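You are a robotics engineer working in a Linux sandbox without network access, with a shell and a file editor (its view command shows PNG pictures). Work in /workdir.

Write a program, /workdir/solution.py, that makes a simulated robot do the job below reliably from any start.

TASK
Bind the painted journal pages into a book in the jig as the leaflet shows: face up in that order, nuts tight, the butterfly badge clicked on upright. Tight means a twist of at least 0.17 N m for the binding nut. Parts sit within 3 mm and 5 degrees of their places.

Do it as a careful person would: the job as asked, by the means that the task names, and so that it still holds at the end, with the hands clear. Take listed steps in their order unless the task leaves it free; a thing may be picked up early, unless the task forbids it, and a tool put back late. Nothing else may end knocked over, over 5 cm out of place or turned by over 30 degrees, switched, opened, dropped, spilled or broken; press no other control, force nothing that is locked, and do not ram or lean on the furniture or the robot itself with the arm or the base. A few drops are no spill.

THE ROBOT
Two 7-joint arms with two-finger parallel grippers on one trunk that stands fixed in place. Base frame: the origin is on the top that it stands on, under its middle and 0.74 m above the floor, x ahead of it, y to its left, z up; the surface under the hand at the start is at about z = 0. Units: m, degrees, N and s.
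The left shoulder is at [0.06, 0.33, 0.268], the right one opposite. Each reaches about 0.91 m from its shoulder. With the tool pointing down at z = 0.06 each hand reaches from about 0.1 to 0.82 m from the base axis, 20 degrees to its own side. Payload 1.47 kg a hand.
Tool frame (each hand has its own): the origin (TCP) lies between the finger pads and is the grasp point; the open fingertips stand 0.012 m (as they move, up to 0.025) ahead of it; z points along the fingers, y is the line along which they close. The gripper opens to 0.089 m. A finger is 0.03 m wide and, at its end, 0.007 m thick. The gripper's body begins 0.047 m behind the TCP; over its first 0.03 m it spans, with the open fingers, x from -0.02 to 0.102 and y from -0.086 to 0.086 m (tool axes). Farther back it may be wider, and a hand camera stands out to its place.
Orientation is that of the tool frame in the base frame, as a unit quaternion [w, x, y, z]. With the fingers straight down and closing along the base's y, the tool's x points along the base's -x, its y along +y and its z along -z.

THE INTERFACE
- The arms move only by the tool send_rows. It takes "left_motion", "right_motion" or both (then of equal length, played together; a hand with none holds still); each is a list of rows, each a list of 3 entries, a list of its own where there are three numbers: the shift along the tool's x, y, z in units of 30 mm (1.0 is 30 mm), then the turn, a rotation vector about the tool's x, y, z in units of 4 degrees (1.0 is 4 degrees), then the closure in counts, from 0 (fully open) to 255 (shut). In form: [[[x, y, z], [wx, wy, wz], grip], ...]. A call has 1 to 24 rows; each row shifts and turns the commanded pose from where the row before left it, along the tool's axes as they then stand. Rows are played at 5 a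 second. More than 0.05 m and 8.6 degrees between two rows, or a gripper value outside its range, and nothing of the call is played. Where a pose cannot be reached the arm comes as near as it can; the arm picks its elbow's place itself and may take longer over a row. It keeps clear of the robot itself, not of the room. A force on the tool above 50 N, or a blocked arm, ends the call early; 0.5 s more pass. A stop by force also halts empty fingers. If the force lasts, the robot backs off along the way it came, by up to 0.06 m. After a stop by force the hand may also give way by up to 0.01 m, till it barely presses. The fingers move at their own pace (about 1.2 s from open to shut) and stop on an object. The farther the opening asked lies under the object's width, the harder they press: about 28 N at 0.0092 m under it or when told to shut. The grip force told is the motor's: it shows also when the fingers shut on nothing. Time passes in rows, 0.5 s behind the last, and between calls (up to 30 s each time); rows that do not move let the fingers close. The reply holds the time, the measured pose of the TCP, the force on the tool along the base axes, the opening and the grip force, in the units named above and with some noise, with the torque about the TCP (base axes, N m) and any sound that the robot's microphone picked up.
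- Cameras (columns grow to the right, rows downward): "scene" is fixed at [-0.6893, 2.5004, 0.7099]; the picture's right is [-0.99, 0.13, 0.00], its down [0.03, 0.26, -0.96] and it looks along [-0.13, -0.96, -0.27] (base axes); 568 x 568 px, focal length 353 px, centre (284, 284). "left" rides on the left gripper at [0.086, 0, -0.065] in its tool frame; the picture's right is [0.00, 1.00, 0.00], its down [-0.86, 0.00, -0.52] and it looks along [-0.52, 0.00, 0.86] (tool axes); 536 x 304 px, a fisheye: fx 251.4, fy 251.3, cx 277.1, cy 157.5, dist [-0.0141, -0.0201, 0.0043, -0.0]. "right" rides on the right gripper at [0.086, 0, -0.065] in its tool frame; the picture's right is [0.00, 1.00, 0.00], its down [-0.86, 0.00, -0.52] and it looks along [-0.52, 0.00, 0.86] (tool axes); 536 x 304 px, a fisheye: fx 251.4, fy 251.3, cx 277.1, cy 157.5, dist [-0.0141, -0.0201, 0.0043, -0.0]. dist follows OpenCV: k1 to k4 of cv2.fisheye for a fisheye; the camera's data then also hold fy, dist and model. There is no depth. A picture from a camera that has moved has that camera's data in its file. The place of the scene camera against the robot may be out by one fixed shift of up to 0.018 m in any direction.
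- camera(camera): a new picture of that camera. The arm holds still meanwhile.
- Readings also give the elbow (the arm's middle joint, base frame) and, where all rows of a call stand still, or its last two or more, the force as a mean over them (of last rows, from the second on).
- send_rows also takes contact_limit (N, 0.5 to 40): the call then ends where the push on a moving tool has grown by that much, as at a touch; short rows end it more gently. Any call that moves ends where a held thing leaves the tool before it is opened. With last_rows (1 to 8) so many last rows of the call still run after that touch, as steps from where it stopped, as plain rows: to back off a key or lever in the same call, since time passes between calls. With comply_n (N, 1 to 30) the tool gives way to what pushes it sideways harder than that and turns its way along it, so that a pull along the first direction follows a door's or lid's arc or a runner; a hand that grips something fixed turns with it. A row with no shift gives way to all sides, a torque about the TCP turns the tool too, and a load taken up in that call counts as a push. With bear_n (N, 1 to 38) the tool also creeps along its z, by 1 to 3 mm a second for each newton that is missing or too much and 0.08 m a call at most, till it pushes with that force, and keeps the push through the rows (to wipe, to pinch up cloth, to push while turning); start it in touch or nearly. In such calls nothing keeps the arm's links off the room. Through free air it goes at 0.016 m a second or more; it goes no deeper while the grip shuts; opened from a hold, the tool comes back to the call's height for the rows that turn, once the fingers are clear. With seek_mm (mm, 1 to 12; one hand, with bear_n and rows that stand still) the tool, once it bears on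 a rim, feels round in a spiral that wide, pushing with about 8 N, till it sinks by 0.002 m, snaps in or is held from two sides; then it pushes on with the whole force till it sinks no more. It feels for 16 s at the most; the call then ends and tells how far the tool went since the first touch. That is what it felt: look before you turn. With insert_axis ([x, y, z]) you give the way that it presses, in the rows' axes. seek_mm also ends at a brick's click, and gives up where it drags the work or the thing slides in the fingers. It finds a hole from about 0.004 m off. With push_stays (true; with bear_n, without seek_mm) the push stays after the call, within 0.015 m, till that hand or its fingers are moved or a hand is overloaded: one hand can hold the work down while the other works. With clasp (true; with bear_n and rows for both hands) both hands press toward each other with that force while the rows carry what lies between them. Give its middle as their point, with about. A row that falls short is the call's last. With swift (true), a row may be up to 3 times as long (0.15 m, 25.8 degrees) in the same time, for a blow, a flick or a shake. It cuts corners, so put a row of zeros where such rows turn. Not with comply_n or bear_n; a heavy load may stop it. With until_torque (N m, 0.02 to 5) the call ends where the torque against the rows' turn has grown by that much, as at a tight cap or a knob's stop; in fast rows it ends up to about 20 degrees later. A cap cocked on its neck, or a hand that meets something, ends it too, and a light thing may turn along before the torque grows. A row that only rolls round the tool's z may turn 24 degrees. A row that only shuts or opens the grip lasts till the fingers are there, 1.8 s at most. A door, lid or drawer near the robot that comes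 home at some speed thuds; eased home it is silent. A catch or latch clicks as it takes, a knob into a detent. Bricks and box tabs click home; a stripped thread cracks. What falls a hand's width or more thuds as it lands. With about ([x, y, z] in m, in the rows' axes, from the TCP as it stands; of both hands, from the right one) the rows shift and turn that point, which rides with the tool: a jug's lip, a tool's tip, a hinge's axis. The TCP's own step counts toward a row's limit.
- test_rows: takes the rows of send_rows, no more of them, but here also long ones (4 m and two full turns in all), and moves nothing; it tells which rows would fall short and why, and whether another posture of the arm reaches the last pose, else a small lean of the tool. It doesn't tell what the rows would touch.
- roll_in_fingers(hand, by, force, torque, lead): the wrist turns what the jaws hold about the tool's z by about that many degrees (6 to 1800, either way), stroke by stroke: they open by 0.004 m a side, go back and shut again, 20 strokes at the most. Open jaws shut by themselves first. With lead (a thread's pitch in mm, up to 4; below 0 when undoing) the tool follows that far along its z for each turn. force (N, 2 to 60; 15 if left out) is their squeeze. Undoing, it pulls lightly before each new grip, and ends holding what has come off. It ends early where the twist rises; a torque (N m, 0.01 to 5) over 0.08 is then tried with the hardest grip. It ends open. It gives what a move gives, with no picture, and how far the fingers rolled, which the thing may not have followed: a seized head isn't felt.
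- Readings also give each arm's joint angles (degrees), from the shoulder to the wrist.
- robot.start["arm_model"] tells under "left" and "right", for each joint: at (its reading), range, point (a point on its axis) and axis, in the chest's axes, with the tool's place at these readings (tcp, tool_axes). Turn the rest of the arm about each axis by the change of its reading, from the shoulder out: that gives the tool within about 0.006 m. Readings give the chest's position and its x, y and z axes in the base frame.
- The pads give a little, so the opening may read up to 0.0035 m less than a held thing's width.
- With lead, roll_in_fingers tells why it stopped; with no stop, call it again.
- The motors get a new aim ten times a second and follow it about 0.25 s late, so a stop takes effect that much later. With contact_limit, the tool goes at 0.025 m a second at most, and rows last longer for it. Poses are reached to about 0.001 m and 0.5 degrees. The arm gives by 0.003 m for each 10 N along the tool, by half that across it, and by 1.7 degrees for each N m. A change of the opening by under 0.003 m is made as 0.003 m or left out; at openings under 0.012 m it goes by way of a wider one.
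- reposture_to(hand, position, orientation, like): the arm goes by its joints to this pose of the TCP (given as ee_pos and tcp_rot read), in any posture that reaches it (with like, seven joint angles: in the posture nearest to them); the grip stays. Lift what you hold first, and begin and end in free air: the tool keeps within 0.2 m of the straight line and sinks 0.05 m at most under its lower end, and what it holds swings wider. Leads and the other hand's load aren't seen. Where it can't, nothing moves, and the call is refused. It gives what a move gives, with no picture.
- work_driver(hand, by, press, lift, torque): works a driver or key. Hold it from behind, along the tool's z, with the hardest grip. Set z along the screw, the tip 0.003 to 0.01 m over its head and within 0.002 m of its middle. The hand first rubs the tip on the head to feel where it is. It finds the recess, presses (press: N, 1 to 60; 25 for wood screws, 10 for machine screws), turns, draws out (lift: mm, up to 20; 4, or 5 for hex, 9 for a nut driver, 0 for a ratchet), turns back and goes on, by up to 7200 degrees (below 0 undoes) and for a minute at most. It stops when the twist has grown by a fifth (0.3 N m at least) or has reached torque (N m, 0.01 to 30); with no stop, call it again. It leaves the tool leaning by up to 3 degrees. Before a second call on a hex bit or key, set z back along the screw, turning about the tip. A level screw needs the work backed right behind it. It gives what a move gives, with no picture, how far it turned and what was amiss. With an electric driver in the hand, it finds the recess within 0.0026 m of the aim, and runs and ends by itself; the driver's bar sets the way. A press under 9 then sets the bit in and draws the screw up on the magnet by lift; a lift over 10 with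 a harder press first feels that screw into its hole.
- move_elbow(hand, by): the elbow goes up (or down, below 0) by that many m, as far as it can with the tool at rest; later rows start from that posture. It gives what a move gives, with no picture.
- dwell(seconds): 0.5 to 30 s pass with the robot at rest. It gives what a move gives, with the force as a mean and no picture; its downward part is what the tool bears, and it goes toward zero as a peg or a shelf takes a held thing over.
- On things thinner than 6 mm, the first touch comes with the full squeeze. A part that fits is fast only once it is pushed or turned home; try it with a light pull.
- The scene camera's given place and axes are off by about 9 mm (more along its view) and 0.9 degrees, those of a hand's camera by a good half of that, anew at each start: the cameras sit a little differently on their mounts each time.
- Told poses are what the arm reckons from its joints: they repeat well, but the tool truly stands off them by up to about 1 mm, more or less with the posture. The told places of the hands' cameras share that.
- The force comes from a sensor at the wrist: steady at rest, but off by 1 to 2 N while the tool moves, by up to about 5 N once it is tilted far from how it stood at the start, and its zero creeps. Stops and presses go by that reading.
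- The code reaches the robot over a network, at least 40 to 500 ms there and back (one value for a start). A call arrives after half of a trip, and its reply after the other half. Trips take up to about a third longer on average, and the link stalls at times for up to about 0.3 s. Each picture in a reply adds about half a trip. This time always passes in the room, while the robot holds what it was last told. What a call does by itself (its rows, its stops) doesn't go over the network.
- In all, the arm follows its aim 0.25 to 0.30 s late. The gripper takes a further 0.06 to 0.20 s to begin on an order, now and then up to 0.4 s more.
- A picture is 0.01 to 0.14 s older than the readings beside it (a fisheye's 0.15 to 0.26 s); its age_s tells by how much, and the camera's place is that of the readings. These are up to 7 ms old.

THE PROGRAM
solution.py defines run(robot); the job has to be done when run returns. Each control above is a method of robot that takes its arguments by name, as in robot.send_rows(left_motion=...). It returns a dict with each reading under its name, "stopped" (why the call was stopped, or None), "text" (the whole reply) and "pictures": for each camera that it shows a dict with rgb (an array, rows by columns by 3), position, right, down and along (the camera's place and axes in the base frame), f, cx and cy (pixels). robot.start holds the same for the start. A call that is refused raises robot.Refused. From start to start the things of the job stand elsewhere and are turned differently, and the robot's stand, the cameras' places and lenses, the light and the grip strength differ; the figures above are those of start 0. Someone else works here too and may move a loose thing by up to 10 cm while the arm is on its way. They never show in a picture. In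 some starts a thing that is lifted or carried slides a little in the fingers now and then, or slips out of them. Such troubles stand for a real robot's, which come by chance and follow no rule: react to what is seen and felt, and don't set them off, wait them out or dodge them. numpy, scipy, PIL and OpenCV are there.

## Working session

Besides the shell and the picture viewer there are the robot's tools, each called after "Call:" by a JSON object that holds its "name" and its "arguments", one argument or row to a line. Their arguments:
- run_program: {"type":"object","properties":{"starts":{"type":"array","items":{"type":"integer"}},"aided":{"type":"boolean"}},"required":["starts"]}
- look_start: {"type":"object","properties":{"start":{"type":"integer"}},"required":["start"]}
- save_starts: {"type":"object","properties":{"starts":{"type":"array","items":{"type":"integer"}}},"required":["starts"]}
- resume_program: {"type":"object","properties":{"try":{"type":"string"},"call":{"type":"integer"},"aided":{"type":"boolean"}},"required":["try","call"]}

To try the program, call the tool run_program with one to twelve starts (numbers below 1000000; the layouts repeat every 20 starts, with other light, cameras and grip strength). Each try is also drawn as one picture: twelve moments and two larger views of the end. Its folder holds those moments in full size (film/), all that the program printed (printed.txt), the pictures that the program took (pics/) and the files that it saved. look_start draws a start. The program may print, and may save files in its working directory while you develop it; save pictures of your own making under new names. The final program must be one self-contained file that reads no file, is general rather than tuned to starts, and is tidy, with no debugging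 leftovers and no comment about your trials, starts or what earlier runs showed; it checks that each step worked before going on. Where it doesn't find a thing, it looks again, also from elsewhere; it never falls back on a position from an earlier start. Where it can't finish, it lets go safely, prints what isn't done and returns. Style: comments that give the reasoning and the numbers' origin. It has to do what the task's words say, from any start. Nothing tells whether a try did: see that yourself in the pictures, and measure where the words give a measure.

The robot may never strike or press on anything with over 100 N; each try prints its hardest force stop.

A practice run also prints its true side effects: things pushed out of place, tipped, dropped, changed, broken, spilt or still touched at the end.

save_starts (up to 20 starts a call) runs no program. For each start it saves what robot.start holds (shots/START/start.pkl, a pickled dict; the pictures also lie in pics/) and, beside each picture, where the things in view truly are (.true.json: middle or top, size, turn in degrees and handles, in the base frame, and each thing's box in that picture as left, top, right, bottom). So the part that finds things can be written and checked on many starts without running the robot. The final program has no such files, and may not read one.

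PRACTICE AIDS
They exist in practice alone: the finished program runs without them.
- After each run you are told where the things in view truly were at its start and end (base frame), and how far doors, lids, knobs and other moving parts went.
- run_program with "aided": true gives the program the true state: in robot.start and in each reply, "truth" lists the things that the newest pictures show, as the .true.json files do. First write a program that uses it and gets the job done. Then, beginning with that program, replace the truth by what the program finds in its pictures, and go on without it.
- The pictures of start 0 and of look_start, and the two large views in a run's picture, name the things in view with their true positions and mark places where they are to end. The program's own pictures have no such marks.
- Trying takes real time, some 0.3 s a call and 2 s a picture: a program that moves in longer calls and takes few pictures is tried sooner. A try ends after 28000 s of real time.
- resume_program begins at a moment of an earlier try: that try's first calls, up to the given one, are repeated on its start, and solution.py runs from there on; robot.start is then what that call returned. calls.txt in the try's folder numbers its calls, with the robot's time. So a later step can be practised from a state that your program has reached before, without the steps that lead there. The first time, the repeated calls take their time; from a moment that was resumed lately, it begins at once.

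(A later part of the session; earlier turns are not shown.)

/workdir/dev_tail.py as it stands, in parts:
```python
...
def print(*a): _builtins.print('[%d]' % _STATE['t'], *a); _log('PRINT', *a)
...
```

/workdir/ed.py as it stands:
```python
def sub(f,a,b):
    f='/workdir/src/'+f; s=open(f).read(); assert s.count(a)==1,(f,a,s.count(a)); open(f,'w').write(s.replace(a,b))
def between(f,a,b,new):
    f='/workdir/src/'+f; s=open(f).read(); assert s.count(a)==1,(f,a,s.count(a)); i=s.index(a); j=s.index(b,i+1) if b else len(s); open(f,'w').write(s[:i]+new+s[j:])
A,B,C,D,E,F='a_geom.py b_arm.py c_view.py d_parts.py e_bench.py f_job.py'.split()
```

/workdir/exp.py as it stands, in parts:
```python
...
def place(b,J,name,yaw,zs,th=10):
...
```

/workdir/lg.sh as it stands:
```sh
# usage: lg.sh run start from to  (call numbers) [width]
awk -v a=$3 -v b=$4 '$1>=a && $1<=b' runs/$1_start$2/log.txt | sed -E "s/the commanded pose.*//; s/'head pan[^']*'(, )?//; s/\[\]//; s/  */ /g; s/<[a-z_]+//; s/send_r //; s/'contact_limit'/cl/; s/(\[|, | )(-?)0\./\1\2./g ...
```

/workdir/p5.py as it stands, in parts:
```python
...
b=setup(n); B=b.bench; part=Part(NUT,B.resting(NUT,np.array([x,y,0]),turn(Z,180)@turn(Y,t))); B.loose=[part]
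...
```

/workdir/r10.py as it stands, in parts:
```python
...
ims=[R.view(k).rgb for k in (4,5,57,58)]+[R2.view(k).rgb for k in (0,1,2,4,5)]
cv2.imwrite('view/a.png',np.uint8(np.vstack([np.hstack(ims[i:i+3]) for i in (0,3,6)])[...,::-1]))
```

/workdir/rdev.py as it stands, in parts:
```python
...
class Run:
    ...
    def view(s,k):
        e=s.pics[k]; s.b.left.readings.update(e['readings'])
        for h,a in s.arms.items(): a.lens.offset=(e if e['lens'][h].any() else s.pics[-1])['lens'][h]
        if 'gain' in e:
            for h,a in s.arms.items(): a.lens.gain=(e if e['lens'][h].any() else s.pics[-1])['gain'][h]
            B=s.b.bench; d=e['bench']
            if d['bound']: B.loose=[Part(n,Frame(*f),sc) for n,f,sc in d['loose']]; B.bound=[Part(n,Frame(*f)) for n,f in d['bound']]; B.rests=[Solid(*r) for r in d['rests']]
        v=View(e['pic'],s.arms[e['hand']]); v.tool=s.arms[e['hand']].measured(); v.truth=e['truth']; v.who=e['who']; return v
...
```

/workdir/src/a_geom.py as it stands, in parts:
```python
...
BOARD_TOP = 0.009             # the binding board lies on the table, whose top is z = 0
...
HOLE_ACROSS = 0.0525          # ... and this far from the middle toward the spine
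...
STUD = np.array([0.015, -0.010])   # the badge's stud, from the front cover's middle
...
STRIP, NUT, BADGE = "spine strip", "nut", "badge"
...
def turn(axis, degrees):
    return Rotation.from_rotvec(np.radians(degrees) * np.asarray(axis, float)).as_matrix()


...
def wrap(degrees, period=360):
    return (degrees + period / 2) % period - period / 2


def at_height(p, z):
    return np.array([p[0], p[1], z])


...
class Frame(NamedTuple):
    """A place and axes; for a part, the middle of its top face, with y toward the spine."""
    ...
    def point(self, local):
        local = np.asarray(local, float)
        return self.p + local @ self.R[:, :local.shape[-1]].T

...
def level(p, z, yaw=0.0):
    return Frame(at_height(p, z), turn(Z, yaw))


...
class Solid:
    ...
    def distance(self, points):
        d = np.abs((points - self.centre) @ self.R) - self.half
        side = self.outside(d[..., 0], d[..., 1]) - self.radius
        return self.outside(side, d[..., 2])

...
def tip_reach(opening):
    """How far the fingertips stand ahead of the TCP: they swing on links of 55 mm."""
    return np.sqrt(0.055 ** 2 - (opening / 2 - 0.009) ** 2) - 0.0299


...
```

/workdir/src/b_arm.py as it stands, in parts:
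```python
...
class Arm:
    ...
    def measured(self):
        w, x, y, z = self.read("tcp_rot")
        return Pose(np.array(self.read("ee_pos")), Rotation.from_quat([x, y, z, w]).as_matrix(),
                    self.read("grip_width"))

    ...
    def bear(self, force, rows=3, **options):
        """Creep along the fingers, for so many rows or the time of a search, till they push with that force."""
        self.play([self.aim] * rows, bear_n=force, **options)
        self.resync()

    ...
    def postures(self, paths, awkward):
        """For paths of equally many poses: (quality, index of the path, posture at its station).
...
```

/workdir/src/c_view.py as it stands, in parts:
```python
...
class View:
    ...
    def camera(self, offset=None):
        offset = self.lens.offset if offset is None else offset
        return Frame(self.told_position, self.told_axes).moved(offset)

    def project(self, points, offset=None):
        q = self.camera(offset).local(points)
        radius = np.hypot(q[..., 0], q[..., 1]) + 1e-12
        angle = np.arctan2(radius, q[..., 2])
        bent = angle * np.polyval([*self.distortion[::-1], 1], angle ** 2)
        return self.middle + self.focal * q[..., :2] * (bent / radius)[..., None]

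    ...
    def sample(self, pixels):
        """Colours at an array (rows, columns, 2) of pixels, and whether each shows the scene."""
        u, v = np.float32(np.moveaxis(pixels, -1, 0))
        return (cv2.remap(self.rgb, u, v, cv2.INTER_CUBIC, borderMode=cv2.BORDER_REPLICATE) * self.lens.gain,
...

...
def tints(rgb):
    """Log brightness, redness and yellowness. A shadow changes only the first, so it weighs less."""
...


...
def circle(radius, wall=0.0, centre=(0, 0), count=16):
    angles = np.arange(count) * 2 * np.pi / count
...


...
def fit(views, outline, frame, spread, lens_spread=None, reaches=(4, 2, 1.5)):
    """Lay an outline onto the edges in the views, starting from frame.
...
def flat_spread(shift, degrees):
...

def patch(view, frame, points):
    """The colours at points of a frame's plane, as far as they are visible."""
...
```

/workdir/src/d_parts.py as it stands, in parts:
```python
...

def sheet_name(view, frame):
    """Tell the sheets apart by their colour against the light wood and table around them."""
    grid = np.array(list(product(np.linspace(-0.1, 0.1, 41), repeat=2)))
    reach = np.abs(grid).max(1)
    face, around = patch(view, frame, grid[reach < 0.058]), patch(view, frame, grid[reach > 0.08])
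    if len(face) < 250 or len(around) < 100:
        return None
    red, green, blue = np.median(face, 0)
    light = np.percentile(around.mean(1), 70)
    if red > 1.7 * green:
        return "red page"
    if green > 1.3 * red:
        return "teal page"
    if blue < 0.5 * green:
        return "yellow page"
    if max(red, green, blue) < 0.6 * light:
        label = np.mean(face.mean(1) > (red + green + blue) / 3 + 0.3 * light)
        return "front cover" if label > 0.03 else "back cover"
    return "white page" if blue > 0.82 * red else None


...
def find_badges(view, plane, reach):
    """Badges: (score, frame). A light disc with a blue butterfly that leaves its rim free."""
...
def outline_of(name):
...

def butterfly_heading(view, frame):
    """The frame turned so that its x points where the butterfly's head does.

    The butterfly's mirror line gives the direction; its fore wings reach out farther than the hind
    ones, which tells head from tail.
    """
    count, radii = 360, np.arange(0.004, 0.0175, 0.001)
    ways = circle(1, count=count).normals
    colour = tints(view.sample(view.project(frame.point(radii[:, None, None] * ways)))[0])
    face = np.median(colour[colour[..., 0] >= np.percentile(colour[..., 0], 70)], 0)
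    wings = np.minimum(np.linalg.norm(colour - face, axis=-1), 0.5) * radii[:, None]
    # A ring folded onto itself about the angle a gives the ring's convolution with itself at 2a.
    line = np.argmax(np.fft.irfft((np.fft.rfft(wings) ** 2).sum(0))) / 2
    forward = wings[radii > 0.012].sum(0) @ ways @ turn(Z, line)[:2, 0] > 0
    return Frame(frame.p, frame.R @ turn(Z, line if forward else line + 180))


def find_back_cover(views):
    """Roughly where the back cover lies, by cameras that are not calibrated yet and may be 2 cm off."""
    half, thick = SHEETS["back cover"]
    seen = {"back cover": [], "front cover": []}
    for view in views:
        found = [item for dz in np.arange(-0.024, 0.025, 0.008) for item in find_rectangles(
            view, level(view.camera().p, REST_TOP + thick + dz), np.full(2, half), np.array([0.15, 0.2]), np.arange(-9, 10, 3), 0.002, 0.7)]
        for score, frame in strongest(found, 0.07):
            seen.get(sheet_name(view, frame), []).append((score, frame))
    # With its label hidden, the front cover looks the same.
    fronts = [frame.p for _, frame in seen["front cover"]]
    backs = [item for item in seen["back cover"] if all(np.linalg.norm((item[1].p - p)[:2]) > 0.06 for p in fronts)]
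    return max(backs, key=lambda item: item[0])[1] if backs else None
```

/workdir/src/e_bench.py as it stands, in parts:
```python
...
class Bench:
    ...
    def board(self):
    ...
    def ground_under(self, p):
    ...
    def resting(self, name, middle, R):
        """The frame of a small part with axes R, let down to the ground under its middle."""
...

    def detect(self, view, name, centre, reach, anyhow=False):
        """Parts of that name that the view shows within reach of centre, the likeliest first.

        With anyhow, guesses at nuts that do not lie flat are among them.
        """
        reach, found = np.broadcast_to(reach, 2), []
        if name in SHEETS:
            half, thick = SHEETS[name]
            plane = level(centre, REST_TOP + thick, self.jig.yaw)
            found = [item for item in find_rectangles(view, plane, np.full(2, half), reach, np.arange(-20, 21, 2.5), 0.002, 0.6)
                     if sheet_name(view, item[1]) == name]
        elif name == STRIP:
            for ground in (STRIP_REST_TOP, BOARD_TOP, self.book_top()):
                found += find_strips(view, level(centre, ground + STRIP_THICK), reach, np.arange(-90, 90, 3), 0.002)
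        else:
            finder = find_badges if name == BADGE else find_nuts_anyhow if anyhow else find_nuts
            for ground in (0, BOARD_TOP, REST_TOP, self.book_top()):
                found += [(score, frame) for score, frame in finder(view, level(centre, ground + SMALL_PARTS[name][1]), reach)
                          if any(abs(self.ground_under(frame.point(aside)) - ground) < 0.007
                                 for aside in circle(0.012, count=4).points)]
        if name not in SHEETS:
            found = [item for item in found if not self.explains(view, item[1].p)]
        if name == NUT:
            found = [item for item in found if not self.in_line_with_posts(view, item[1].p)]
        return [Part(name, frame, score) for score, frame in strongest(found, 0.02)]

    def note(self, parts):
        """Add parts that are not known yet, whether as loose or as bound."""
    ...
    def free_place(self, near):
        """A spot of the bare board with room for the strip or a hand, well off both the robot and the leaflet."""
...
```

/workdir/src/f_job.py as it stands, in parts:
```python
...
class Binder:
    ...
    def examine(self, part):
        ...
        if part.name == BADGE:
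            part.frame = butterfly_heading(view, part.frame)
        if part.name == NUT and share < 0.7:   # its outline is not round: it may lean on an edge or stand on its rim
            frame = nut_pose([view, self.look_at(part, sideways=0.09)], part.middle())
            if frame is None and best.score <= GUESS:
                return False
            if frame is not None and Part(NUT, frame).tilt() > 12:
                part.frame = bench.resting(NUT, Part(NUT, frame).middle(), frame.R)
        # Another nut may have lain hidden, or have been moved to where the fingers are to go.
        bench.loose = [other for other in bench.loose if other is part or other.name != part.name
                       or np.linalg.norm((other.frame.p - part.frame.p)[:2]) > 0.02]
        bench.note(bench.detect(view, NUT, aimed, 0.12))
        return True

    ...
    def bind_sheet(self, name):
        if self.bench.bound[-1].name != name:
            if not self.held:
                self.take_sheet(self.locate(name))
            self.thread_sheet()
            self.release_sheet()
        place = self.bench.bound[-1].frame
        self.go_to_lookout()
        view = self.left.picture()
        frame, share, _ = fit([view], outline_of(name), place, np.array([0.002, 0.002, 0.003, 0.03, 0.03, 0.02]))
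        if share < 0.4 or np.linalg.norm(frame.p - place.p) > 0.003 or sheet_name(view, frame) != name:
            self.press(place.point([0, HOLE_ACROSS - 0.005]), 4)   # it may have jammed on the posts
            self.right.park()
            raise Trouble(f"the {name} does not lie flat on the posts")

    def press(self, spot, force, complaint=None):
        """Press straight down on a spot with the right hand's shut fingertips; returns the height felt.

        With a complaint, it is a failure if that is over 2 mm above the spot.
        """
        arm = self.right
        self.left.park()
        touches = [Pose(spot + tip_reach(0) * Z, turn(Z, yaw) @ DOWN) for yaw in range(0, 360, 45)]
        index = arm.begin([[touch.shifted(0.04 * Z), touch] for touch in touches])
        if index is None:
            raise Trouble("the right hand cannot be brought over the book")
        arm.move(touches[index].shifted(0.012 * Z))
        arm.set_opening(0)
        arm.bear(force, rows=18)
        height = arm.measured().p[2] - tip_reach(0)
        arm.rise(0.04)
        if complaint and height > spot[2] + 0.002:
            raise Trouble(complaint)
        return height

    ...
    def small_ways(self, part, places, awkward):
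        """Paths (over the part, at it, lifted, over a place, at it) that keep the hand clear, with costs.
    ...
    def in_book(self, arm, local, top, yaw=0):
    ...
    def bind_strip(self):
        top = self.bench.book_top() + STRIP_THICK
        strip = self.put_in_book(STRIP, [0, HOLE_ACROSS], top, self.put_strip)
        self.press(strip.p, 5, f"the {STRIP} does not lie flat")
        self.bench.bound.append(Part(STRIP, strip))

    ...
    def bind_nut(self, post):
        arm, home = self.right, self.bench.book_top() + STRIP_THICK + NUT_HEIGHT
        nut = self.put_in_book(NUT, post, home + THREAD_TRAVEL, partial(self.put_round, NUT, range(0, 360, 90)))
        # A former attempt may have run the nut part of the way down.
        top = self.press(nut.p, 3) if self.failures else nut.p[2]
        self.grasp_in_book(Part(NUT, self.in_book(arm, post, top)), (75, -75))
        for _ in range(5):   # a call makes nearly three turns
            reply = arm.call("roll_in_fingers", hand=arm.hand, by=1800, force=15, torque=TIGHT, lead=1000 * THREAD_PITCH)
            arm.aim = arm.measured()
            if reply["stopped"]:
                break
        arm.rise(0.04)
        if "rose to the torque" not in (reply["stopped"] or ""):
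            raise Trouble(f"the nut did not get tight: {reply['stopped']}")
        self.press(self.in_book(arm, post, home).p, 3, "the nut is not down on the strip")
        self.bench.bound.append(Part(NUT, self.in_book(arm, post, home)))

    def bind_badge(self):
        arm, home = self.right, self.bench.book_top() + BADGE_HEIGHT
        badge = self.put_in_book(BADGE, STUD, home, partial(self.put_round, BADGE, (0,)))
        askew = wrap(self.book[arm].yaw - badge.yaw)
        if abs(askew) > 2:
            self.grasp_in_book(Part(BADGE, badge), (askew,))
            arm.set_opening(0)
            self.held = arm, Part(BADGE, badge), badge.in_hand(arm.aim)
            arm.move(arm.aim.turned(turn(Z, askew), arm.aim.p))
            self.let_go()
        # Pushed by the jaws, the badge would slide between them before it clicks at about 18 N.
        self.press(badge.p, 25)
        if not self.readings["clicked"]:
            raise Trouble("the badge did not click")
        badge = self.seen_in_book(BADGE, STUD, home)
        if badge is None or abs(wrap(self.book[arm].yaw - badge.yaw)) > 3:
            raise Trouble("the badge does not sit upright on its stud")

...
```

```bash
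cd /workdir; sh lg.sh 029 114 430 443 200; echo ...; sh lg.sh 029 114 525 582 200
```

```text
 430 685.4 grasp_in_book r [.2723 -.0171 .0985] w .0396 F [-.4 -.2 .8] 
 431 687.3 grasp_in_book r {cl: 5} [.2718 -.0177 .0831] w .0396 F [-.6 -.1 .8] 
 432 749.5 bind_nut roll_i r [.2728 -.0179 .0806] w .0356 F [.0 -.1 .5] [30 -2 26 147 3 35 154] ['fingers rolled: 1000.0' 'strokes: 7']
 433 810.0 bind_nut roll_i r [.2719 -.0188 .0776] w .0356 F [-.7 .0 .8] [25 -3 31 148 2 34 155] ['fingers rolled: 900.0' 'strokes: 6']
 434 844.4 bind_nut roll_i r [.2724 -.0178 .077] w .0356 F [-.5 -.1 .6] [29 -2 27 148 2 34 13] ['fingers rolled: 257.0' 'strokes: 4' 'stopped: the twist at the wrist rose to the torque asked for']
 435 845.9 bind_nut r [.2721 -.0178 .1171] w .0356 F [-.5 -.3 .4] 
 436 847.2 press r [.2726 -.018 .1994] w .0356 F [-.1 -.2 .6] 
 437 848.8 press repost r [.2718 -.0174 .1999] w .0356 F [-.2 -.3 .3] [54 -16 2 138 0 58 11] 
 439 850.3 press r [.2719 -.0178 .126] w .0356 F [-.4 .1 .3] 
 440 851.9 press r [.2718 -.0175 .0974] w .0 F [-.6 -.5 .5] 
 441 856.4 press r {'bear_n': 3} [.2721 -.0174 .085] w .0 F [-.8 -.9 3.2] 
 442 857.8 press r [.2718 -.0175 .124] w .0 F [-.2 -.4 .4] 
 442 857.8 PRINT done: tighten the far nut
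 443 859.4 look_at r [.2718 -.018 .1999] w .0 F [-.6 -.5 .6] 
...
 525 1018.5 let_go r [.1992 -.0184 .0816] w .0356 F [-.4 -.3 .8] 
 526 1019.9 let_go r [.1964 -.0202 .1186] w .0356 F [-.4 -.4 .7] 
 527 1021.5 seen_in_book r [.1965 -.021 .1999] w .0356 F [-.1 -.7 .8] 
 528 1024.0 seen_in_book repost r [.171 .0335 .2001] w .0356 F [.2 -.7 1.0] [74 -3 6 124 -13 75 145] 
 530 1025.8 seen_in_book r [.1704 .0338 .1163] w .0356 F [-.1 -.2 1.4] 
 531 1027.7 seen_in_book r [.1704 .033 .1166] w .0889 F [.2 -.4 .9] 
 533 1029.0 seen_in_book camera right #69
 533 1029.0 fit seen_in_book [ .1995 -.018 .067 ] y-0.0 tilt0.0 sh0.80 | TRUE bindin [.2 -.018 .061] y68.0 t0 z[.056 .067]
 534 1030.8 press r [.1704 .0331 .2] w .0889 F [.1 -.4 1.2] 
 535 1032.3 press repost r [.1997 -.0187 .1998] w .0889 F [-.4 -.7 1.2] [56 -24 9 144 4 59 152] 
 537 1033.9 press r [.1992 -.0188 .1313] w .0889 F [-.7 -1.0 1.4] 
 538 1035.5 press r [.1991 -.0184 .1034] w .0119 F [.1 -.4 1.1] 
 539 1036.6 press r [.1993 -.018 .1036] w .0 F [-.1 -.6 1.1] 
 540 1041.0 press r {'bear_n': 3} [.1992 -.0182 .0945] w .0 F [-.4 -.5 1.1] 
 541 1042.5 press r [.1993 -.0177 .135] w .0 F [-.7 -.2 1.1] 
 542 1044.0 grasp_in_book r [.1995 -.0179 .1996] w .0 F [.3 -.6 1.1] 
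 543 1046.7 grasp_in_book repost r [.1998 -.0168 .2005] w .0 F [-.3 -.4 1.0] [66 -23 0 144 0 59 66] 
 545 1048.3 grasp_in_book r [.2001 -.0181 .1266] w .0 F [-.6 -.5 1.2] 
 546 1050.1 grasp_in_book r [.1999 -.0179 .1013] w .04 F [-.8 -.9 .9] 
 547 1052.0 grasp_in_book r {cl: 5} [.2001 -.0176 .0859] w .04 F [-.5 -.5 1.4] 
 548 1113.9 bind_nut roll_i r [.2002 -.0178 .0831] w .0356 F [-.7 -1.0 1.1] [27 -11 40 153 13 37 147] ['fingers rolled: 990.0' 'strokes: 7']
 549 1174.7 bind_nut roll_i r [.2005 -.0181 .0799] w .0356 F [-.3 -.6 1.0] [19 -12 48 153 16 36 154] ['fingers rolled: 910.0' 'strokes: 6']
 550 1209.1 bind_nut roll_i r [.2003 -.0185 .0793] w .0356 F [-.2 -.3 1.4] [29 -10 38 154 12 35 28] ['fingers rolled: 262.0' 'strokes: 4' 'stopped: the twist at the wrist rose to the torque asked for'
 551 1210.6 bind_nut r [.2005 -.0183 .1198] w .0356 F [-.4 -.6 .9] 
 552 1211.9 press r [.2003 -.0191 .199] w .0356 F [-.5 -.9 1.2] 
 553 1213.5 press repost r [.2001 -.0175 .2001] w .0356 F [-.5 -.8 1.3] [61 -23 4 144 2 59 19] 
 555 1215.0 press r [.1998 -.0176 .1257] w .0356 F [-.7 -.5 .9] 
 556 1216.6 press r [.1996 -.018 .0971] w .0 F [-.5 -.6 1.0] 
 557 1221.1 press r {'bear_n': 3} [.2001 -.017 .089] w .0 F [-.4 -.5 1.0] 
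 558 1222.5 press r [.2 -.0171 .1299] w .0 F [.3 -.7 1.4] 
 558 1222.5 PRINT the nut is not down on the strip
 559 1224.0 seen_in_book r [.1992 -.0183 .1992] w .0 F [-.5 -.6 1.1] 
 560 1227.1 seen_in_book repost r [.2291 -.0686 .1996] w .0 F [-.8 -.4 1.1] [48 -35 -2 156 22 56 -86] 
 562 1228.8 seen_in_book r [.229 -.0687 .1165] w .0 F [-.8 -.3 1.5] 
 563 1231.1 seen_in_book r [.2291 -.0686 .1159] w .0889 F [-.7 -.2 1.5] 
 565 1232.4 seen_in_book camera right #70
 565 1232.4 fit seen_in_book [ .2006 -.0179 .067 ] y-0.0 tilt0.0 sh0.84 | TRUE bindin [.2 -.018 .055] y46.0 t0 z[.05 .061]
 566 1234.2 press r [.2283 -.0686 .1998] w .0889 F [-.9 -.7 1.4] 
 567 1235.8 press repost r [.201 -.017 .2001] w .0889 F [-.6 -.6 1.2] [65 -23 1 144 0 59 -115] 
 569 1237.6 press r [.2006 -.0181 .1311] w .0889 F [-.5 -.6 .9] 
 570 1239.2 press r [.2008 -.018 .1032] w .0094 F [-.7 -.6 1.2] 
 571 1240.2 press r [.2008 -.018 .1036] w .0 F [-.4 -.6 1.1] 
 572 1244.6 press r {'bear_n': 3} [.2008 -.0183 .0947] w .0 F [-.3 -.6 1.4] 
 573 1246.1 press r [.2009 -.0182 .1355] w .0 F [-.5 -.5 1.1] 
 574 1247.6 grasp_in_book r [.2004 -.0187 .1992] w .0 F [-.1 -.5 1.1] 
 575 1249.5 grasp_in_book repost r [.1998 -.0176 .2002] w .0 F [.0 -.5 1.2] [64 -23 2 144 1 59 -70] 
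 577 1251.1 grasp_in_book r [.2001 -.0173 .1265] w .0 F [-.3 -.8 1.3] 
 578 1253.2 grasp_in_book r [.1997 -.0179 .1009] w .04 F [-.7 -.5 .8] 
 579 1255.1 grasp_in_book r {cl: 5} [.2 -.017 .0867] w .04 F [-.1 -.8 1.1] 
 580 1258.1 bind_nut roll_i r [.2 -.017 .0868] w .0 F [.0 -.7 1.2] [64 -9 3 154 0 36 -70] ['fingers rolled: .0' 'strokes: 0' 'stopped: the jaws are shut and hold nothing']
 581 1259.5 bind_nut r [.1997 -.0178 .1261] w .0 F [-.3 -.6 1.0] 
 581 1259.5 PRINT the nut did not get tight: the jaws are shut and hold nothing
 582 1261.0 seen_in_book r [.1997 -.0177 .2] w .0 F [-.3 -.6 .9] 
```

```bash
cd /workdir; grep -n "bear_n': 3}" runs/029_start115/log.txt | cut -c1-150 | head -4; grep -n PRINT runs/029_start117/log.txt | head -4; sh lg.sh 029 117 108 128 200
```

```text
405: 409  775.2 press<bind_nut send_r r {'bear_n': 3} [0.3218, 0.1327, 0.0852] w 0.0 F [-0.6, -0.6, 2.8]  
496: 507 1099.7 press<bind_nut send_r r {'bear_n': 3} [0.2501, 0.1323, 0.0881] w 0.0 F [-0.3, 0.3, 1.1]  
509: 521 1120.6 press<bind_nut send_r r {'bear_n': 3} [0.2496, 0.1318, 0.094] w 0.0 F [-0.2, 0.2, 1.1]  
530: 544 1154.7 press<bind_nut send_r r {'bear_n': 3} [0.2498, 0.1332, 0.095] w 0.0 F [-0.2, 0.1, 1.3]  
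76:  84  150.3 PRINT done: find the jig and the parts
144: 155  246.5 PRINT   the red page does not lie flat on the posts
160: 174  276.1 PRINT   the red page does not lie flat on the posts
176: 193  305.9 PRINT   the red page does not lie flat on the posts
 108 185.8 go_to_lookout l [.2854 .1545 .0938] w .0887 F [-.2 -.1 .0] 
 109 187.2 thread_sheet r [.2863 -.0382 .0976] w .0024 F [.2 .2 -.8] 
 111 188.5 see_held_sheet camera left #19
 111 188.5 fit see_held_sheet [.2862 .0344 .0874] y0.4 tilt9.7 sh0.95 | TRUE red pa [.285 .033 .085] y-90.0 t10 z[.073 .097]
 111 188.5 fit see_held_sheet [.2862 .0344 .0874] y0.4 tilt9.7 sh0.95 | TRUE red pa [.285 .033 .085] y-90.0 t10 z[.073 .097]
 111 188.5 fit see_held_sheet [.3093 .0345 .0877] y0.4 tilt9.6 sh0.31 
 111 188.5 fit see_held_sheet [.287 .0118 .0905] y0.2 tilt10.1 sh0.33 
 112 190.3 thread_sheet r [.2868 -.0405 .0871] w .0024 F [.6 .3 -.4] 
 114 191.6 see_held_sheet camera left #20
 114 191.6 fit see_held_sheet [.286 .0324 .076 ] y0.3 tilt10.4 sh0.88 | TRUE red pa [.286 .031 .074] y-90.0 t10 z[.061 .087]
 115 193.1 thread_sheet r [.2866 -.0405 .0869] w .0024 F [.7 .2 -.6] 
 117 194.4 see_held_sheet camera left #21
 117 194.4 fit see_held_sheet [.2858 .0325 .0765] y0.3 tilt9.8 sh0.84 | TRUE red pa [.286 .031 .074] y-90.0 t10 z[.062 .087]
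 118 195.9 thread_sheet r [.2865 -.0404 .0869] w .0024 F [.4 .5 -.6] 
 119 196.9 thread_sheet r [.2883 -.04 .0869] w .0024 F [.3 .5 -.4] 
 120 198.0 thread_sheet r [.2865 -.0407 .0866] w .0024 F [.2 .1 -.8] 
 121 199.0 thread_sheet r [.2866 -.0406 .0867] w .0024 F [.1 .3 -.7] 
 123 200.3 see_held_sheet camera left #22
 123 200.3 fit see_held_sheet [.2859 .0323 .0756] y0.4 tilt9.9 sh0.87 | TRUE red pa [.285 .031 .074] y-90.0 t10 z[.061 .087]
 124 201.8 thread_sheet r [.2866 -.0406 .0866] w .0024 F [.3 .3 -.6] 
 125 203.0 thread_sheet r [.2878 -.0401 .0874] w .0024 F [.1 .4 -.6] 
 126 204.0 thread_sheet r [.2865 -.0405 .0874] w .0024 F [.6 .3 -.6] 
 127 205.1 thread_sheet r [.2867 -.0405 .0874] w .0024 F [.6 .3 -.6] 
```

```bash
cd /workdir; grep -n PRINT runs/029_start111/log.txt | tail -11 | cut -c1-120; grep -n "fit.*examine" runs/029_start111/log.txt | tail -9 | cut -c1-200; cat p4.py | head -40
```

```text
341: 349  434.2 PRINT done: lay the front cover on the posts
390: 394  495.4 PRINT done: lay the spine strip on the posts
400: 405  507.4 PRINT   neither hand can take the nut where it lies
412: 420  529.1 PRINT   neither hand can take the nut where it lies
424: 435  554.4 PRINT   neither hand can take the nut where it lies
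436: 450  573.1 PRINT   neither hand can take the nut where it lies
452: 471  600.7 PRINT   neither hand can take the nut where it lies
464: 486  627.7 PRINT   neither hand can take the nut where it lies
476: 501  646.5 PRINT   neither hand can take the nut where it lies
488: 516  669.8 PRINT   neither hand can take the nut where it lies
489: 516  669.8 PRINT NOT done: tighten the far nut; tighten the near nut; click the badge on
350: 360  447.7     fit examine<locate [ 0.2662 -0.2396  0.024 ] y-0.1 tilt0.0 sh0.88 | TRUE spine  [0.266, -0.24, 0.022] y-90.0 t0 z[0.019, 0.024]
396: 401  502.1     fit examine<locate [ 0.1929 -0.0375  0.02  ] y0.0 tilt0.0 sh0.99 | TRUE bindin [0.193, -0.038, 0.015] y96.0 t0 z[0.009, 0.02]
408: 416  523.9     fit examine<locate [ 0.1933 -0.0374  0.02  ] y0.0 tilt0.0 sh0.87 | TRUE bindin [0.193, -0.038, 0.015] y96.0 t0 z[0.009, 0.02]
420: 431  545.6     fit examine<locate [ 0.1931 -0.0375  0.02  ] y0.0 tilt0.0 sh0.99 | TRUE bindin [0.193, -0.038, 0.015] y96.0 t0 z[0.009, 0.02]
432: 446  567.9     fit examine<locate [ 0.1933 -0.0374  0.02  ] y0.0 tilt0.0 sh0.93 | TRUE bindin [0.193, -0.038, 0.015] y96.0 t0 z[0.009, 0.02]
444: 461  590.0     fit examine<locate [ 0.1933 -0.0377  0.02  ] y0.0 tilt0.0 sh0.65 | TRUE bindin [0.193, -0.038, 0.015] y96.0 t0 z[0.009, 0.02]
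460: 482  618.8     fit examine<locate [ 0.1935 -0.0376  0.02  ] y0.0 tilt0.0 sh0.80 | TRUE bindin [0.193, -0.038, 0.015] y96.0 t0 z[0.009, 0.02]
472: 497  641.0     fit examine<locate [ 0.1931 -0.0376  0.02  ] y0.0 tilt0.0 sh0.74 | TRUE bindin [0.193, -0.038, 0.015] y96.0 t0 z[0.009, 0.02]
484: 512  664.6     fit examine<locate [ 0.1932 -0.0371  0.02  ] y0.0 tilt0.0 sh0.71 | TRUE bindin [0.193, -0.038, 0.015] y96.0 t0 z[0.009, 0.02]
import pdev
from pdev import *
def feas(b,part):
    o=''
    for aw in (False,True):
        for arm in b.arms_for(part):
            if not aw and part.tilt()>1: o+='   -   '; continue
            if aw:
                spot=b.bench.free_place(part.frame.p); tilts=(0,20,40,140,160,180) if part.tilt()>1 else (0,)
                places=[b.bench.resting(part.name,spot,turn(Z,y)@turn(Y,t)) for y in range(0,360,90) for t in tilts]
            else: places=[b.in_book(arm,[-.036,.0525],.067,y) for y in range(0,360,90)]
            t=time.time(); ways=b.small_ways(part,places,aw); rr=[arm.postures([p for _,p in ways],u) for u in (0,1)]; r=rr[0]
            o+=' '+arm.hand[0]+'/'.join('%.2f'%max(c[0] for c in r) if r else '.' for r in rr)
            if r and not aw: return o
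    return o+' spot %s %.1fs'%((spot-b.bench.jig.p)[:2],time.time()-t)
for n in map(int,sys.argv[1:]):
    b=setup(n); B=b.bench; T={}
    for c in ['scene','left','right']:
        for t in json.load(open(f'/workdir/shots/{n}/pics/000_{c}.true.json'))['things']:
            if 'nut' in t['name'] or 'badge' in t['name']: T[tuple(t['centre'])]=t
    B.loose=[]
    for t in T.values():
        nm=NUT if 'nut' in t['name'] else BADGE
        part=Part(nm,B.resting(nm,np.array(t['centre']),turn(Z,180)@turn(Y,t['tilt']) if t['tilt']>5 else np.eye(3))); B.loose=[part]
        if nm==NUT and t['centre'][0]<.19: print(n,nm,t['centre'],t['tilt'],part.middle()[2].round(4),feas(b,part),flush=True)
```

```bash
cd /workdir; sh lg.sh 029 117 128 155 200; sh lg.sh 029 111 395 406 220
```

```text
 129 206.4 see_held_sheet camera left #23
 129 206.4 fit see_held_sheet [.2864 .0324 .0763] y-0.2 tilt10.1 sh0.86 | TRUE red pa [.286 .031 .074] y-90.0 t10 z[.061 .088]
 130 208.9 thread_sheet r {cl: 5} [.2867 -.0407 .0763] w .0024 F [.2 .0 -.1] 
 132 210.2 see_held_sheet camera left #24
 132 210.2 fit see_held_sheet [.2872 .0321 .0653] y-0.0 tilt9.9 sh0.78 | TRUE red pa [.286 .031 .063] y-90.0 t10 z[.05 .077]
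 133 212.5 thread_sheet r {cl: 5} [.287 -.0408 .0681] w .0024 F [-.1 .0 -.3] 
 134 213.7 release_sheet r [.2869 -.0407 .0681] w .0119 F [.0 .2 -.1] 
 135 215.3 release_sheet r {cl: 5} [.2869 -.0384 .0624] w .0119 F [-.1 -.2 -.6] 
 136 217.2 release_sheet r {cl: 5} [.287 -.0638 .0625] w .0119 F [-.3 .0 -.3] 
 137 218.2 release_sheet r [.2864 -.0737 .0769] w .0119 F [.6 .2 -.1] 
 138 219.4 release_sheet r [.2871 -.0736 .149] w .0119 F [.3 .0 -.3] 
 140 220.7 bind_sheet camera left #25
 140 220.7 fit bind_sheet [.2868 .0319 .0351] y0.1 tilt0.3 sh0.86 | TRUE red pa [.286 .03 .033] y-90.0 t0 z[.032 .035]
 141 222.6 press l [.2853 .155 .2002] w .0887 F [-.2 .4 -.5] 
 142 224.5 press repost l [.2796 .5763 .3003] w .0887 F [-.3 .5 -.6] [-50 -29 1 132 1 77 -94] 
 144 225.8 press l [.28 .5751 .3001] w .0887 F [.0 .0 -.5] 
 145 227.2 press r [.2863 -.0741 .1999] w .0119 F [.2 .2 -.3] 
 146 230.1 press repost r [.2867 .0788 .2002] w .0119 F [-.6 -.2 .0] [49 1 12 120 0 59 -74] 
 148 231.8 press r [.2868 .0792 .0987] w .0119 F [-.4 .6 .0] 
 149 233.5 press r [.2864 .0791 .0709] w .0 F [-.4 .0 -.1] 
 150 237.9 press r {'bear_n': 4} [.2866 .0793 .059] w .0 F [-.8 -.1 3.2] 
 151 239.3 press r [.2868 .0793 .098] w .0 F [-.5 .0 -.2] 
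 152 240.8 bind_sheet r [.2861 .0784 .1992] w .0 F [-.3 -.2 -.5] 
 153 244.4 bind_sheet repost r [.2809 -.575 .2998] w .0 F [-.5 .2 .3] [-50 -29 1 133 1 77 -94] 
 155 246.5 bind_sheet r [.2803 -.5746 .2998] w .0 F [-.5 .1 .1] 
 155 246.5 PRINT the red page does not lie flat on the posts
 395 496.6 look_at r [.2872 -.0166 .1999] w .0 F [-.7 .0 .3] 
 396 497.8 look_at repost r [.251 -.0388 .1995] w .0 F [-.6 -.5 .5] [51 -11 -4 133 15 72 -138] 
 398 499.1 look_at r [.2516 -.0385 .0896] w .0 F [-.6 -.5 -.2] 
 399 501.1 look_at r [.2509 -.0389 .0892] w .0888 F [-1.0 -.4 .2] 
 401 502.1 look_at camera right #59
 401 502.1 fit examine [ .1929 -.0375 .02 ] y0.0 tilt0.0 sh0.99 | TRUE bindin [.193 -.038 .015] y96.0 t0 z[.009 .02]
 402 503.8 carry r [.2508 -.0387 .1995] w .0888 F [-1.0 -.2 .4] 
 403 506.5 carry repost r [.2795 -.5751 .3005] w .0888 F [-.1 .0 .3] [-44 -30 -3 132 -2 77 -137] 
 405 507.4 carry r [.2802 -.5746 .3002] w .0888 F [-.4 .1 .2] 
 405 507.4 PRINT neither hand can take the nut where it lies
 406 516.5 seen_in_book repost r [.3733 -.0458 .1999] w .0888 F [-1.1 -.4 .1] [29 0 4 122 19 69 -126] 
```

```bash
cd /workdir; cat > t1.py <<'E'
from rdev import *
R=Run(29,117); v=R.view(25); B=R.b.bench; place=B.bound[-1].frame
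frame,share,_=fit([v],outline_of('red page'),place,np.array([0.002,0.002,0.003,0.03,0.03,0.02]))
print(place.p,frame.p,share,sheet_name(v,frame),v.lens.gain)
grid = np.array(list(product(np.linspace(-0.1, 0.1, 41), repeat=2))); reach=np.abs(grid).max(1)
face,around=patch(v,frame,grid[reach<.058]),patch(v,frame,grid[reach>.08]); print(len(face),len(around),np.median(face,0),np.percentile(around.mean(1),70))
cv2.imwrite('view/a.png',np.clip(v.rgb*v.lens.gain,0,255).astype(np.uint8)[...,::-1])
E
python3 t1.py
```

```text
[0.2867 0.0317 0.0345] [0.2868 0.0319 0.0351] 0.8613835087528935 None [1.0167 1.     0.9593]
235 305 [163.9944  64.6316  58.6212] 151.54692
```

View /workdir/view/a.png

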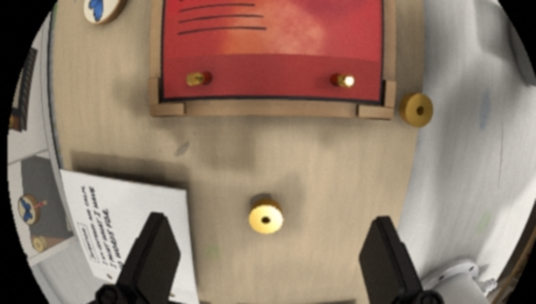

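```bash
cd /workdir; cat > t1.py <<'E'
from rdev import *
R=Run(29,111); v=R.view(59); b=R.b; B=b.bench
for p in B.loose: print(p.name,p.frame.p,p.score)
print(B.jig.p,B.jig.yaw)
part=min((p for p in B.loose if p.name==NUT),key=lambda p:np.linalg.norm(p.frame.p[:2]-[.193,-.038]))
part.frame=level([.1929,-.0375],.02)
for aw in (False,True):
  for arm in (b.right,b.left):
    if aw:
        spot=B.free_place(part.frame.p); print('spot',spot)
        places=[B.resting(part.name,spot,turn(Z,y)) for y in range(0,360,90)]
    else: places=[b.in_book(arm,[.036,.0525],.067,y) for y in range(0,360,90)]
    ways=b.small_ways(part,places,aw); r=arm.postures([p for _,p in ways],aw)
    print(aw,arm.hand,len(ways),len(r))
E
python3 t1.py
```

```text
nut [ 0.1926 -0.0385  0.02  ] 1.5231663
nut [ 0.1975 -0.1258  0.04  ] 1.3920727
nut [ 0.1976 -0.1035  0.043 ] 1.1295193
nut [ 0.2014 -0.0686  0.043 ] 1.1094649
badge [ 0.4204 -0.0543  0.02  ] 1.3993936
[ 0.2851 -0.0696  0.029 ] 0.12498944941666004
False right 0 0
False left 0 0
spot [0.2648 0.0803 0.029 ]
True right 0 0
spot [0.2648 0.0803 0.029 ]
True left 0 0
```

```bash
cd /workdir; cat > t2.py <<'E'
from rdev import *
import os,re
for d in sorted(glob.glob('runs/02[6-9]_start*')):
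    run,st=map(int,re.findall(r'(\d+)_start(\d+)',d)[0])
    if not os.path.exists(d+'/data.pkl'): continue
    try: R=Run(run,st)
    except Exception as e: print(d,e); continue
    out=[]
    for k,e in enumerate(R.pics):
        if 'seen_in_book' in e['who'] and ('badge' in e['who'] or 'put_in_book' in e['who']):
            t=[t for t in e['truth'] if 'badge' in t['name']]
            if not t: continue
            t=t[0]; book=R.b.book[R.b.right]
            if np.linalg.norm(np.array(t['centre'][:2])-book.point(STUD)[:2])>.005 or t['centre'][2]<.04: continue
            v=R.view(k); place=level(book.point(STUD),.056,book.yaw)
            f=find_badges(v,place,np.full(2,.008))
            if not f: out.append('none'); continue
            fr=fit([v],outline_of(BADGE),max(f,key=lambda i:i[0])[1],flat_spread(.002,1))[0]
            out.append('#%d %.1f (true %.0f z%.3f)'%(k,butterfly_heading(v,fr).yaw,t['yaw']+90,t['centre'][2]))
    if out: print(d,'book %.1f'%book.yaw,out)
E
python3 t2.py
```

```text
runs/026_start0 book 0.0 ['#72 1.0 (true -1 z0.052)', '#73 0.0 (true -1 z0.050)', '#74 0.0 (true -1 z0.050)', '#75 0.0 (true -1 z0.050)', '#76 0.0 (true -1 z0.050)', '#77 0.0 (true -1 z0.050)', '#78 -0.5 (true -1 z0.050)', '#79 0.0 (true -1 z0.050)']
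runs/026_start1 book -0.0 ['#81 2.0 (true 1 z0.052)', '#82 2.5 (true 1 z0.050)', '#83 2.0 (true 1 z0.050)', '#84 2.0 (true 1 z0.050)', '#85 -0.0 (true 1 z0.050)', '#86 2.0 (true 1 z0.050)', '#87 1.5 (true 1 z0.050)']
runs/026_start3 book -0.1 ['#71 1.9 (true 2 z0.052)', '#72 1.4 (true 2 z0.050)', '#73 2.4 (true 2 z0.050)', '#74 0.9 (true 2 z0.050)', '#75 1.4 (true 2 z0.050)', '#76 1.4 (true 2 z0.050)', '#77 1.9 (true 2 z0.050)', '#78 1.9 (true 2 z0.050)']
runs/026_start6 book -0.1 ['#75 0.9 (true 1 z0.052)', '#76 0.9 (true 0 z0.050)', '#77 0.4 (true 0 z0.050)', '#78 0.4 (true 0 z0.050)', '#79 0.4 (true 0 z0.050)', '#80 1.4 (true 0 z0.050)', '#81 0.9 (true 0 z0.050)', '#82 0.9 (true 0 z0.050)']
runs/026_start7 book 0.1 ['#68 -177.4 (true 180 z0.052)', '#69 -179.9 (true 180 z0.050)', '#70 -179.9 (true 180 z0.050)', '#71 -179.9 (true 180 z0.050)', '#72 -179.4 (true 180 z0.050)', '#73 -179.4 (true 180 z0.050)', '#74 -179.9 (true 180 z0.050)', '#75 179.6 (true 180 z0.050)']
runs/028_start1 book -0.1 ['#72 -0.1 (true 0 z0.052)', '#73 -0.1 (true 0 z0.050)']
runs/028_start10 book -0.1 ['#72 -1.1 (true -1 z0.052)', '#73 -1.6 (true -1 z0.050)']
runs/028_start12 book -0.0 ['#70 1.0 (true 0 z0.052)', '#71 -1.0 (true 0 z0.050)']
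runs/028_start19 book 0.0 ['#71 -0.5 (true -1 z0.052)', '#72 0.0 (true -1 z0.050)']
runs/028_start8 book 0.0 ['#100 -1.0 (true -1 z0.052)', '#101 0.0 (true -1 z0.050)']
runs/029_start103 book -0.0 ['#78 0.5 (true 0 z0.052)', '#79 -0.0 (true 0 z0.050)']
runs/029_start105 book -0.0 ['#66 2.5 (true 2 z0.052)', '#67 0.5 (true 0 z0.050)']
runs/029_start107 book -0.1 ['#68 -0.6 (true -1 z0.052)', '#69 -1.6 (true -1 z0.050)']
runs/029_start113 book -0.0 ['#66 3.5 (true 2 z0.052)', '#67 -2.0 (true -3 z0.050)']
runs/029_start16 book -0.0 ['#69 0.5 (true 0 z0.052)', '#70 0.5 (true 0 z0.050)']
runs/029_start18 book 0.0 ['#75 -0.5 (true 0 z0.052)', '#76 -0.5 (true 0 z0.050)']
runs/029_start2 book 0.1 ['#79 -4.4 (true -2 z0.052)', '#80 1.6 (true 2 z0.050)']
runs/029_start4 book 0.2 ['#69 3.7 (true 1 z0.052)', '#70 -1.8 (true -2 z0.050)']
```

```bash
cd /workdir; cat > t3.py <<'E'
from rdev import *
import os,re
def bh2(view, frame):
    count, radii = 720, np.arange(0.002, 0.0175, 0.0005)
    ways = circle(1, count=count).normals
    def mirror(frame):
        colour = tints(view.sample(view.project(frame.point(radii[:, None, None] * ways)))[0])
        face = np.median(colour[colour[..., 0] >= np.percentile(colour[..., 0], 70)], 0)
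        wings = np.minimum(np.linalg.norm(colour - face, axis=-1), 0.5) * np.sqrt(radii[:, None])
        folded = np.fft.irfft((np.fft.rfft(wings) ** 2).sum(0))
        line = np.argmax(folded) * 180 / count
        forward = wings[radii > 0.012].sum(0) @ ways @ turn(Z, line)[:2, 0] > 0
        return folded.max() / np.sum(wings ** 2), frame.R @ turn(Z, line if forward else line + 180)
    R = mirror(frame)[1]
    return Frame(frame.p, max((mirror(Frame(frame.p + aside * R[:, 1], R)) for aside in np.linspace(-0.001, 0.001, 11)), key=lambda r: r[0])[1])
E1=[];E2=[]
for d in sorted(glob.glob('runs/02[6-9]_start*')):
    run,st=map(int,re.findall(r'(\d+)_start(\d+)',d)[0])
    if not os.path.exists(d+'/data.pkl'): continue
    R=Run(run,st); out=[]
    for k,e in enumerate(R.pics):
        if ('seen_in_book' in e['who'] or 'look_at<examine' in e['who']) and len(out)<3:
            t=[t for t in e['truth'] if 'badge' in t['name']]
            if not t: continue
            t=t[0]; v=R.view(k)
            if np.linalg.norm(np.array(t['centre'][:2])-v.camera().p[:2])>.02: continue
            place=level(t['centre'],min(t['foot_top_z'][1],.056),0)
            f=find_badges(v,place,np.full(2,.008))
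            if not f: out.append('none'); continue
            fr=fit([v],outline_of(BADGE),max(f,key=lambda i:i[0])[1],flat_spread(.002,1))[0]
            a,b=(wrap(g(v,fr).yaw-t['yaw']-90) for g in (butterfly_heading,bh2)); E1.append(a);E2.append(b)
            out.append('#%d %.1f/%.1f'%(k,a,b))
    if out: print(d,out)
print(np.std(E1),np.std(E2),np.mean(E1),np.mean(E2),np.abs(E1).max(),np.abs(E2).max())
E
python3 t3.py
```

```text
runs/026_start0 ['#72 2.0/0.5', '#73 0.5/0.5', '#74 1.5/0.5']
runs/026_start1 ['#81 1.5/0.0', '#82 1.5/0.3', '#83 -0.5/0.0']
runs/026_start3 ['#71 0.0/0.0', '#72 1.0/0.3', '#73 0.5/0.3']
runs/026_start6 ['#75 0.0/-0.5', '#76 1.0/0.5', '#77 0.0/0.5']
runs/026_start7 ['#68 -0.0/0.2', '#69 0.0/0.3', '#70 0.5/0.3']
runs/028_start1 ['#69 -0.0/-0.0', '#72 0.0/-0.2', '#73 0.5/0.3']
runs/028_start10 ['#69 0.5/0.2', '#72 -0.0/-0.0', '#73 -0.5/-0.3']
runs/028_start12 ['#63 0.5/0.5', '#67 -0.0/-0.5', '#70 -0.5/0.0']
runs/028_start19 ['#68 0.5/0.2', '#71 -0.5/0.0', '#72 0.0/0.0']
runs/028_start8 ['#97 0.5/0.2', '#100 1.5/0.3', '#101 1.0/0.3']
runs/029_start103 ['#75 -0.0/0.2', '#78 0.0/0.3', '#79 -0.0/0.2']
runs/029_start105 ['#63 0.5/0.5', '#66 0.5/0.5', '#67 0.5/0.0']
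runs/029_start107 ['#65 -0.5/-0.3', '#68 0.0/-0.2', '#69 -0.5/-0.2']
runs/029_start113 ['#63 -0.5/-0.3', '#66 0.5/0.0', '#67 0.5/0.3']
runs/029_start16 ['#66 0.5/0.2', '#69 0.5/0.7', '#70 0.5/0.5']
runs/029_start18 ['#72 -0.5/-0.5', '#75 1.0/-0.2', '#76 -0.0/-0.3']
runs/029_start2 ['#76 0.5/0.5', '#79 -1.0/-0.2', '#80 0.0/0.3']
runs/029_start4 ['#66 0.5/0.5', '#69 1.0/0.5', '#70 -1.5/0.5']
0.6570745972362457 0.3062392719243801 0.286843668331387 0.14795477944249708 2.000861281746296 0.7487538753850345
```

```bash
cd /workdir; cat > e1.py <<'E'
from ed import *
between(D,'def butterfly_heading','def find_back_cover','''def butterfly_heading(view, frame):
    """The frame turned so that its x points where the butterfly's head does.

    The butterfly's mirror line gives the direction; its fore wings reach out farther than the hind
    ones, which tells head from tail.
    """
    count, radii = 720, np.arange(0.002, 0.0175, 0.0005)
    ways = circle(1, count=count).normals

    def mirror_line(middle):
        colour = tints(view.sample(view.project(Frame(middle, frame.R).point(radii[:, None, None] * ways)))[0])
        face = np.median(colour[colour[..., 0] >= np.percentile(colour[..., 0], 70)], 0)
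        wings = np.minimum(np.linalg.norm(colour - face, axis=-1), 0.5) * np.sqrt(radii[:, None])
        # A ring folded onto itself about the angle a gives the ring's convolution with itself at 2a.
        folded = np.fft.irfft((np.fft.rfft(wings) ** 2).sum(0))
        line = np.argmax(folded) * 180 / count
        forward = wings[radii > 0.012].sum(0) @ ways @ turn(Z, line)[:2, 0] > 0
        return folded.max() / np.sum(wings ** 2), frame.R @ turn(Z, line if forward else line + 180)

    # Half a millimetre beside the true line, the angle comes out 2 degrees off; so the line is sought sideways, too.
    across = mirror_line(frame.p)[1][:, 1]
    lines = [mirror_line(frame.p + aside * across) for aside in np.linspace(-0.001, 0.001, 11)]
    return Frame(frame.p, max(lines, key=lambda line: line[0])[1])


''')
sub(D,'''def sheet_name(view, frame):
    """Tell the sheets apart by their colour against the light wood and table around them."""''','''def sheet_name(view, frame, least=0.45):
    """Tell the sheets apart by their colour against the light wood and table, if that share of the face shows."""''')
sub(D,'if len(face) < 250 or len(around) < 100:','if len(face) < least * np.sum(reach < 0.058) or len(around) < 100:')
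sub(F,'''        if share < 0.4 or np.linalg.norm(frame.p - place.p) > 0.003 or sheet_name(view, frame) != name:
            self.press(place.point([0, HOLE_ACROSS - 0.005]), 4)''','''        looks = (name, name.replace("front", "back"))   # the front cover's label may be out of view
        if share < 0.4 or np.linalg.norm(frame.p - place.p) > 0.003 or sheet_name(view, frame, 0.15) not in looks:
            self.press(place.point([0, HOLE_ACROSS - 0.005]))''')
sub(F,'def press(self, spot, force, complaint=None):','def press(self, spot, complaint=None, force=7):')
sub(F,'''        arm.bear(force, rows=18)
        height = arm.measured().p[2] - tip_reach(0)
''','''        height = np.inf
        while height - (height := arm.measured().p[2] - tip_reach(0)) > 0.002:   # till the hand has come to rest
            arm.bear(force, rows=10)
''')
sub(F,'self.press(strip.p, 5, f"the','self.press(strip.p, f"the')
sub(F,'self.press(nut.p, 3) if','self.press(nut.p) if')
sub(F,'home).p, 3, "the nut','home).p, "the nut')
sub(F,'self.press(badge.p, 25)','self.press(badge.p, force=25)')
sub(F,'if abs(askew) > 2:','if abs(askew) > 1.5:')
sub(F,'badge.yaw)) > 3:','badge.yaw)) > 4:')
sub(F,'''        # Another nut may have lain hidden, or have been moved to where the fingers are to go.
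        bench.loose = [other for other in bench.loose if other is part or other.name != part.name
                       or np.linalg.norm((other.frame.p - part.frame.p)[:2]) > 0.02]
        bench.note(bench.detect(view, NUT, aimed, 0.12))
''','''        # Nuts that were seen from afar may be misplaced, and one may have been moved to where the fingers are to go.
        bench.loose = [other for other in bench.loose if other is part or other.name != NUT
                       or np.linalg.norm((other.frame.p - part.frame.p)[:2]) > 0.06]
        bench.note(bench.detect(view, NUT, aimed, 0.12, anyhow=part.name == NUT))
''')
sub(E,'''                          if any(abs(self.ground_under(frame.point(aside)) - ground) < 0.007
                                 for aside in circle(0.012, count=4).points)]''','''                          if -0.007 < self.ground_under(frame.p) - ground < 0.007 or self.on_board_edge(frame.p, ground)]''')
sub(E,'''    def detect(self, view''','''    def on_board_edge(self, p, ground):
        """There a part may lie at the board's height or at the table's."""
        return ground <= BOARD_TOP and abs(self.board().distance(at_height(p, BOARD_TOP / 2)) - 0.004) < 0.008

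    def detect(self, view''')
E
python3 e1.py; grep -n "on_board_edge" -A3 src/e_bench.py | head -20
```

```text
103:    def on_board_edge(self, p, ground):
104-        """There a part may lie at the board's height or at the table's."""
105-        return ground <= BOARD_TOP and abs(self.board().distance(at_height(p, BOARD_TOP / 2)) - 0.004) < 0.008
106-
--
125:                          if -0.007 < self.ground_under(frame.p) - ground < 0.007 or self.on_board_edge(frame.p, ground)]
126-        if name not in SHEETS:
127-            found = [item for item in found if not self.explains(view, item[1].p)]
128-        if name == NUT:
```

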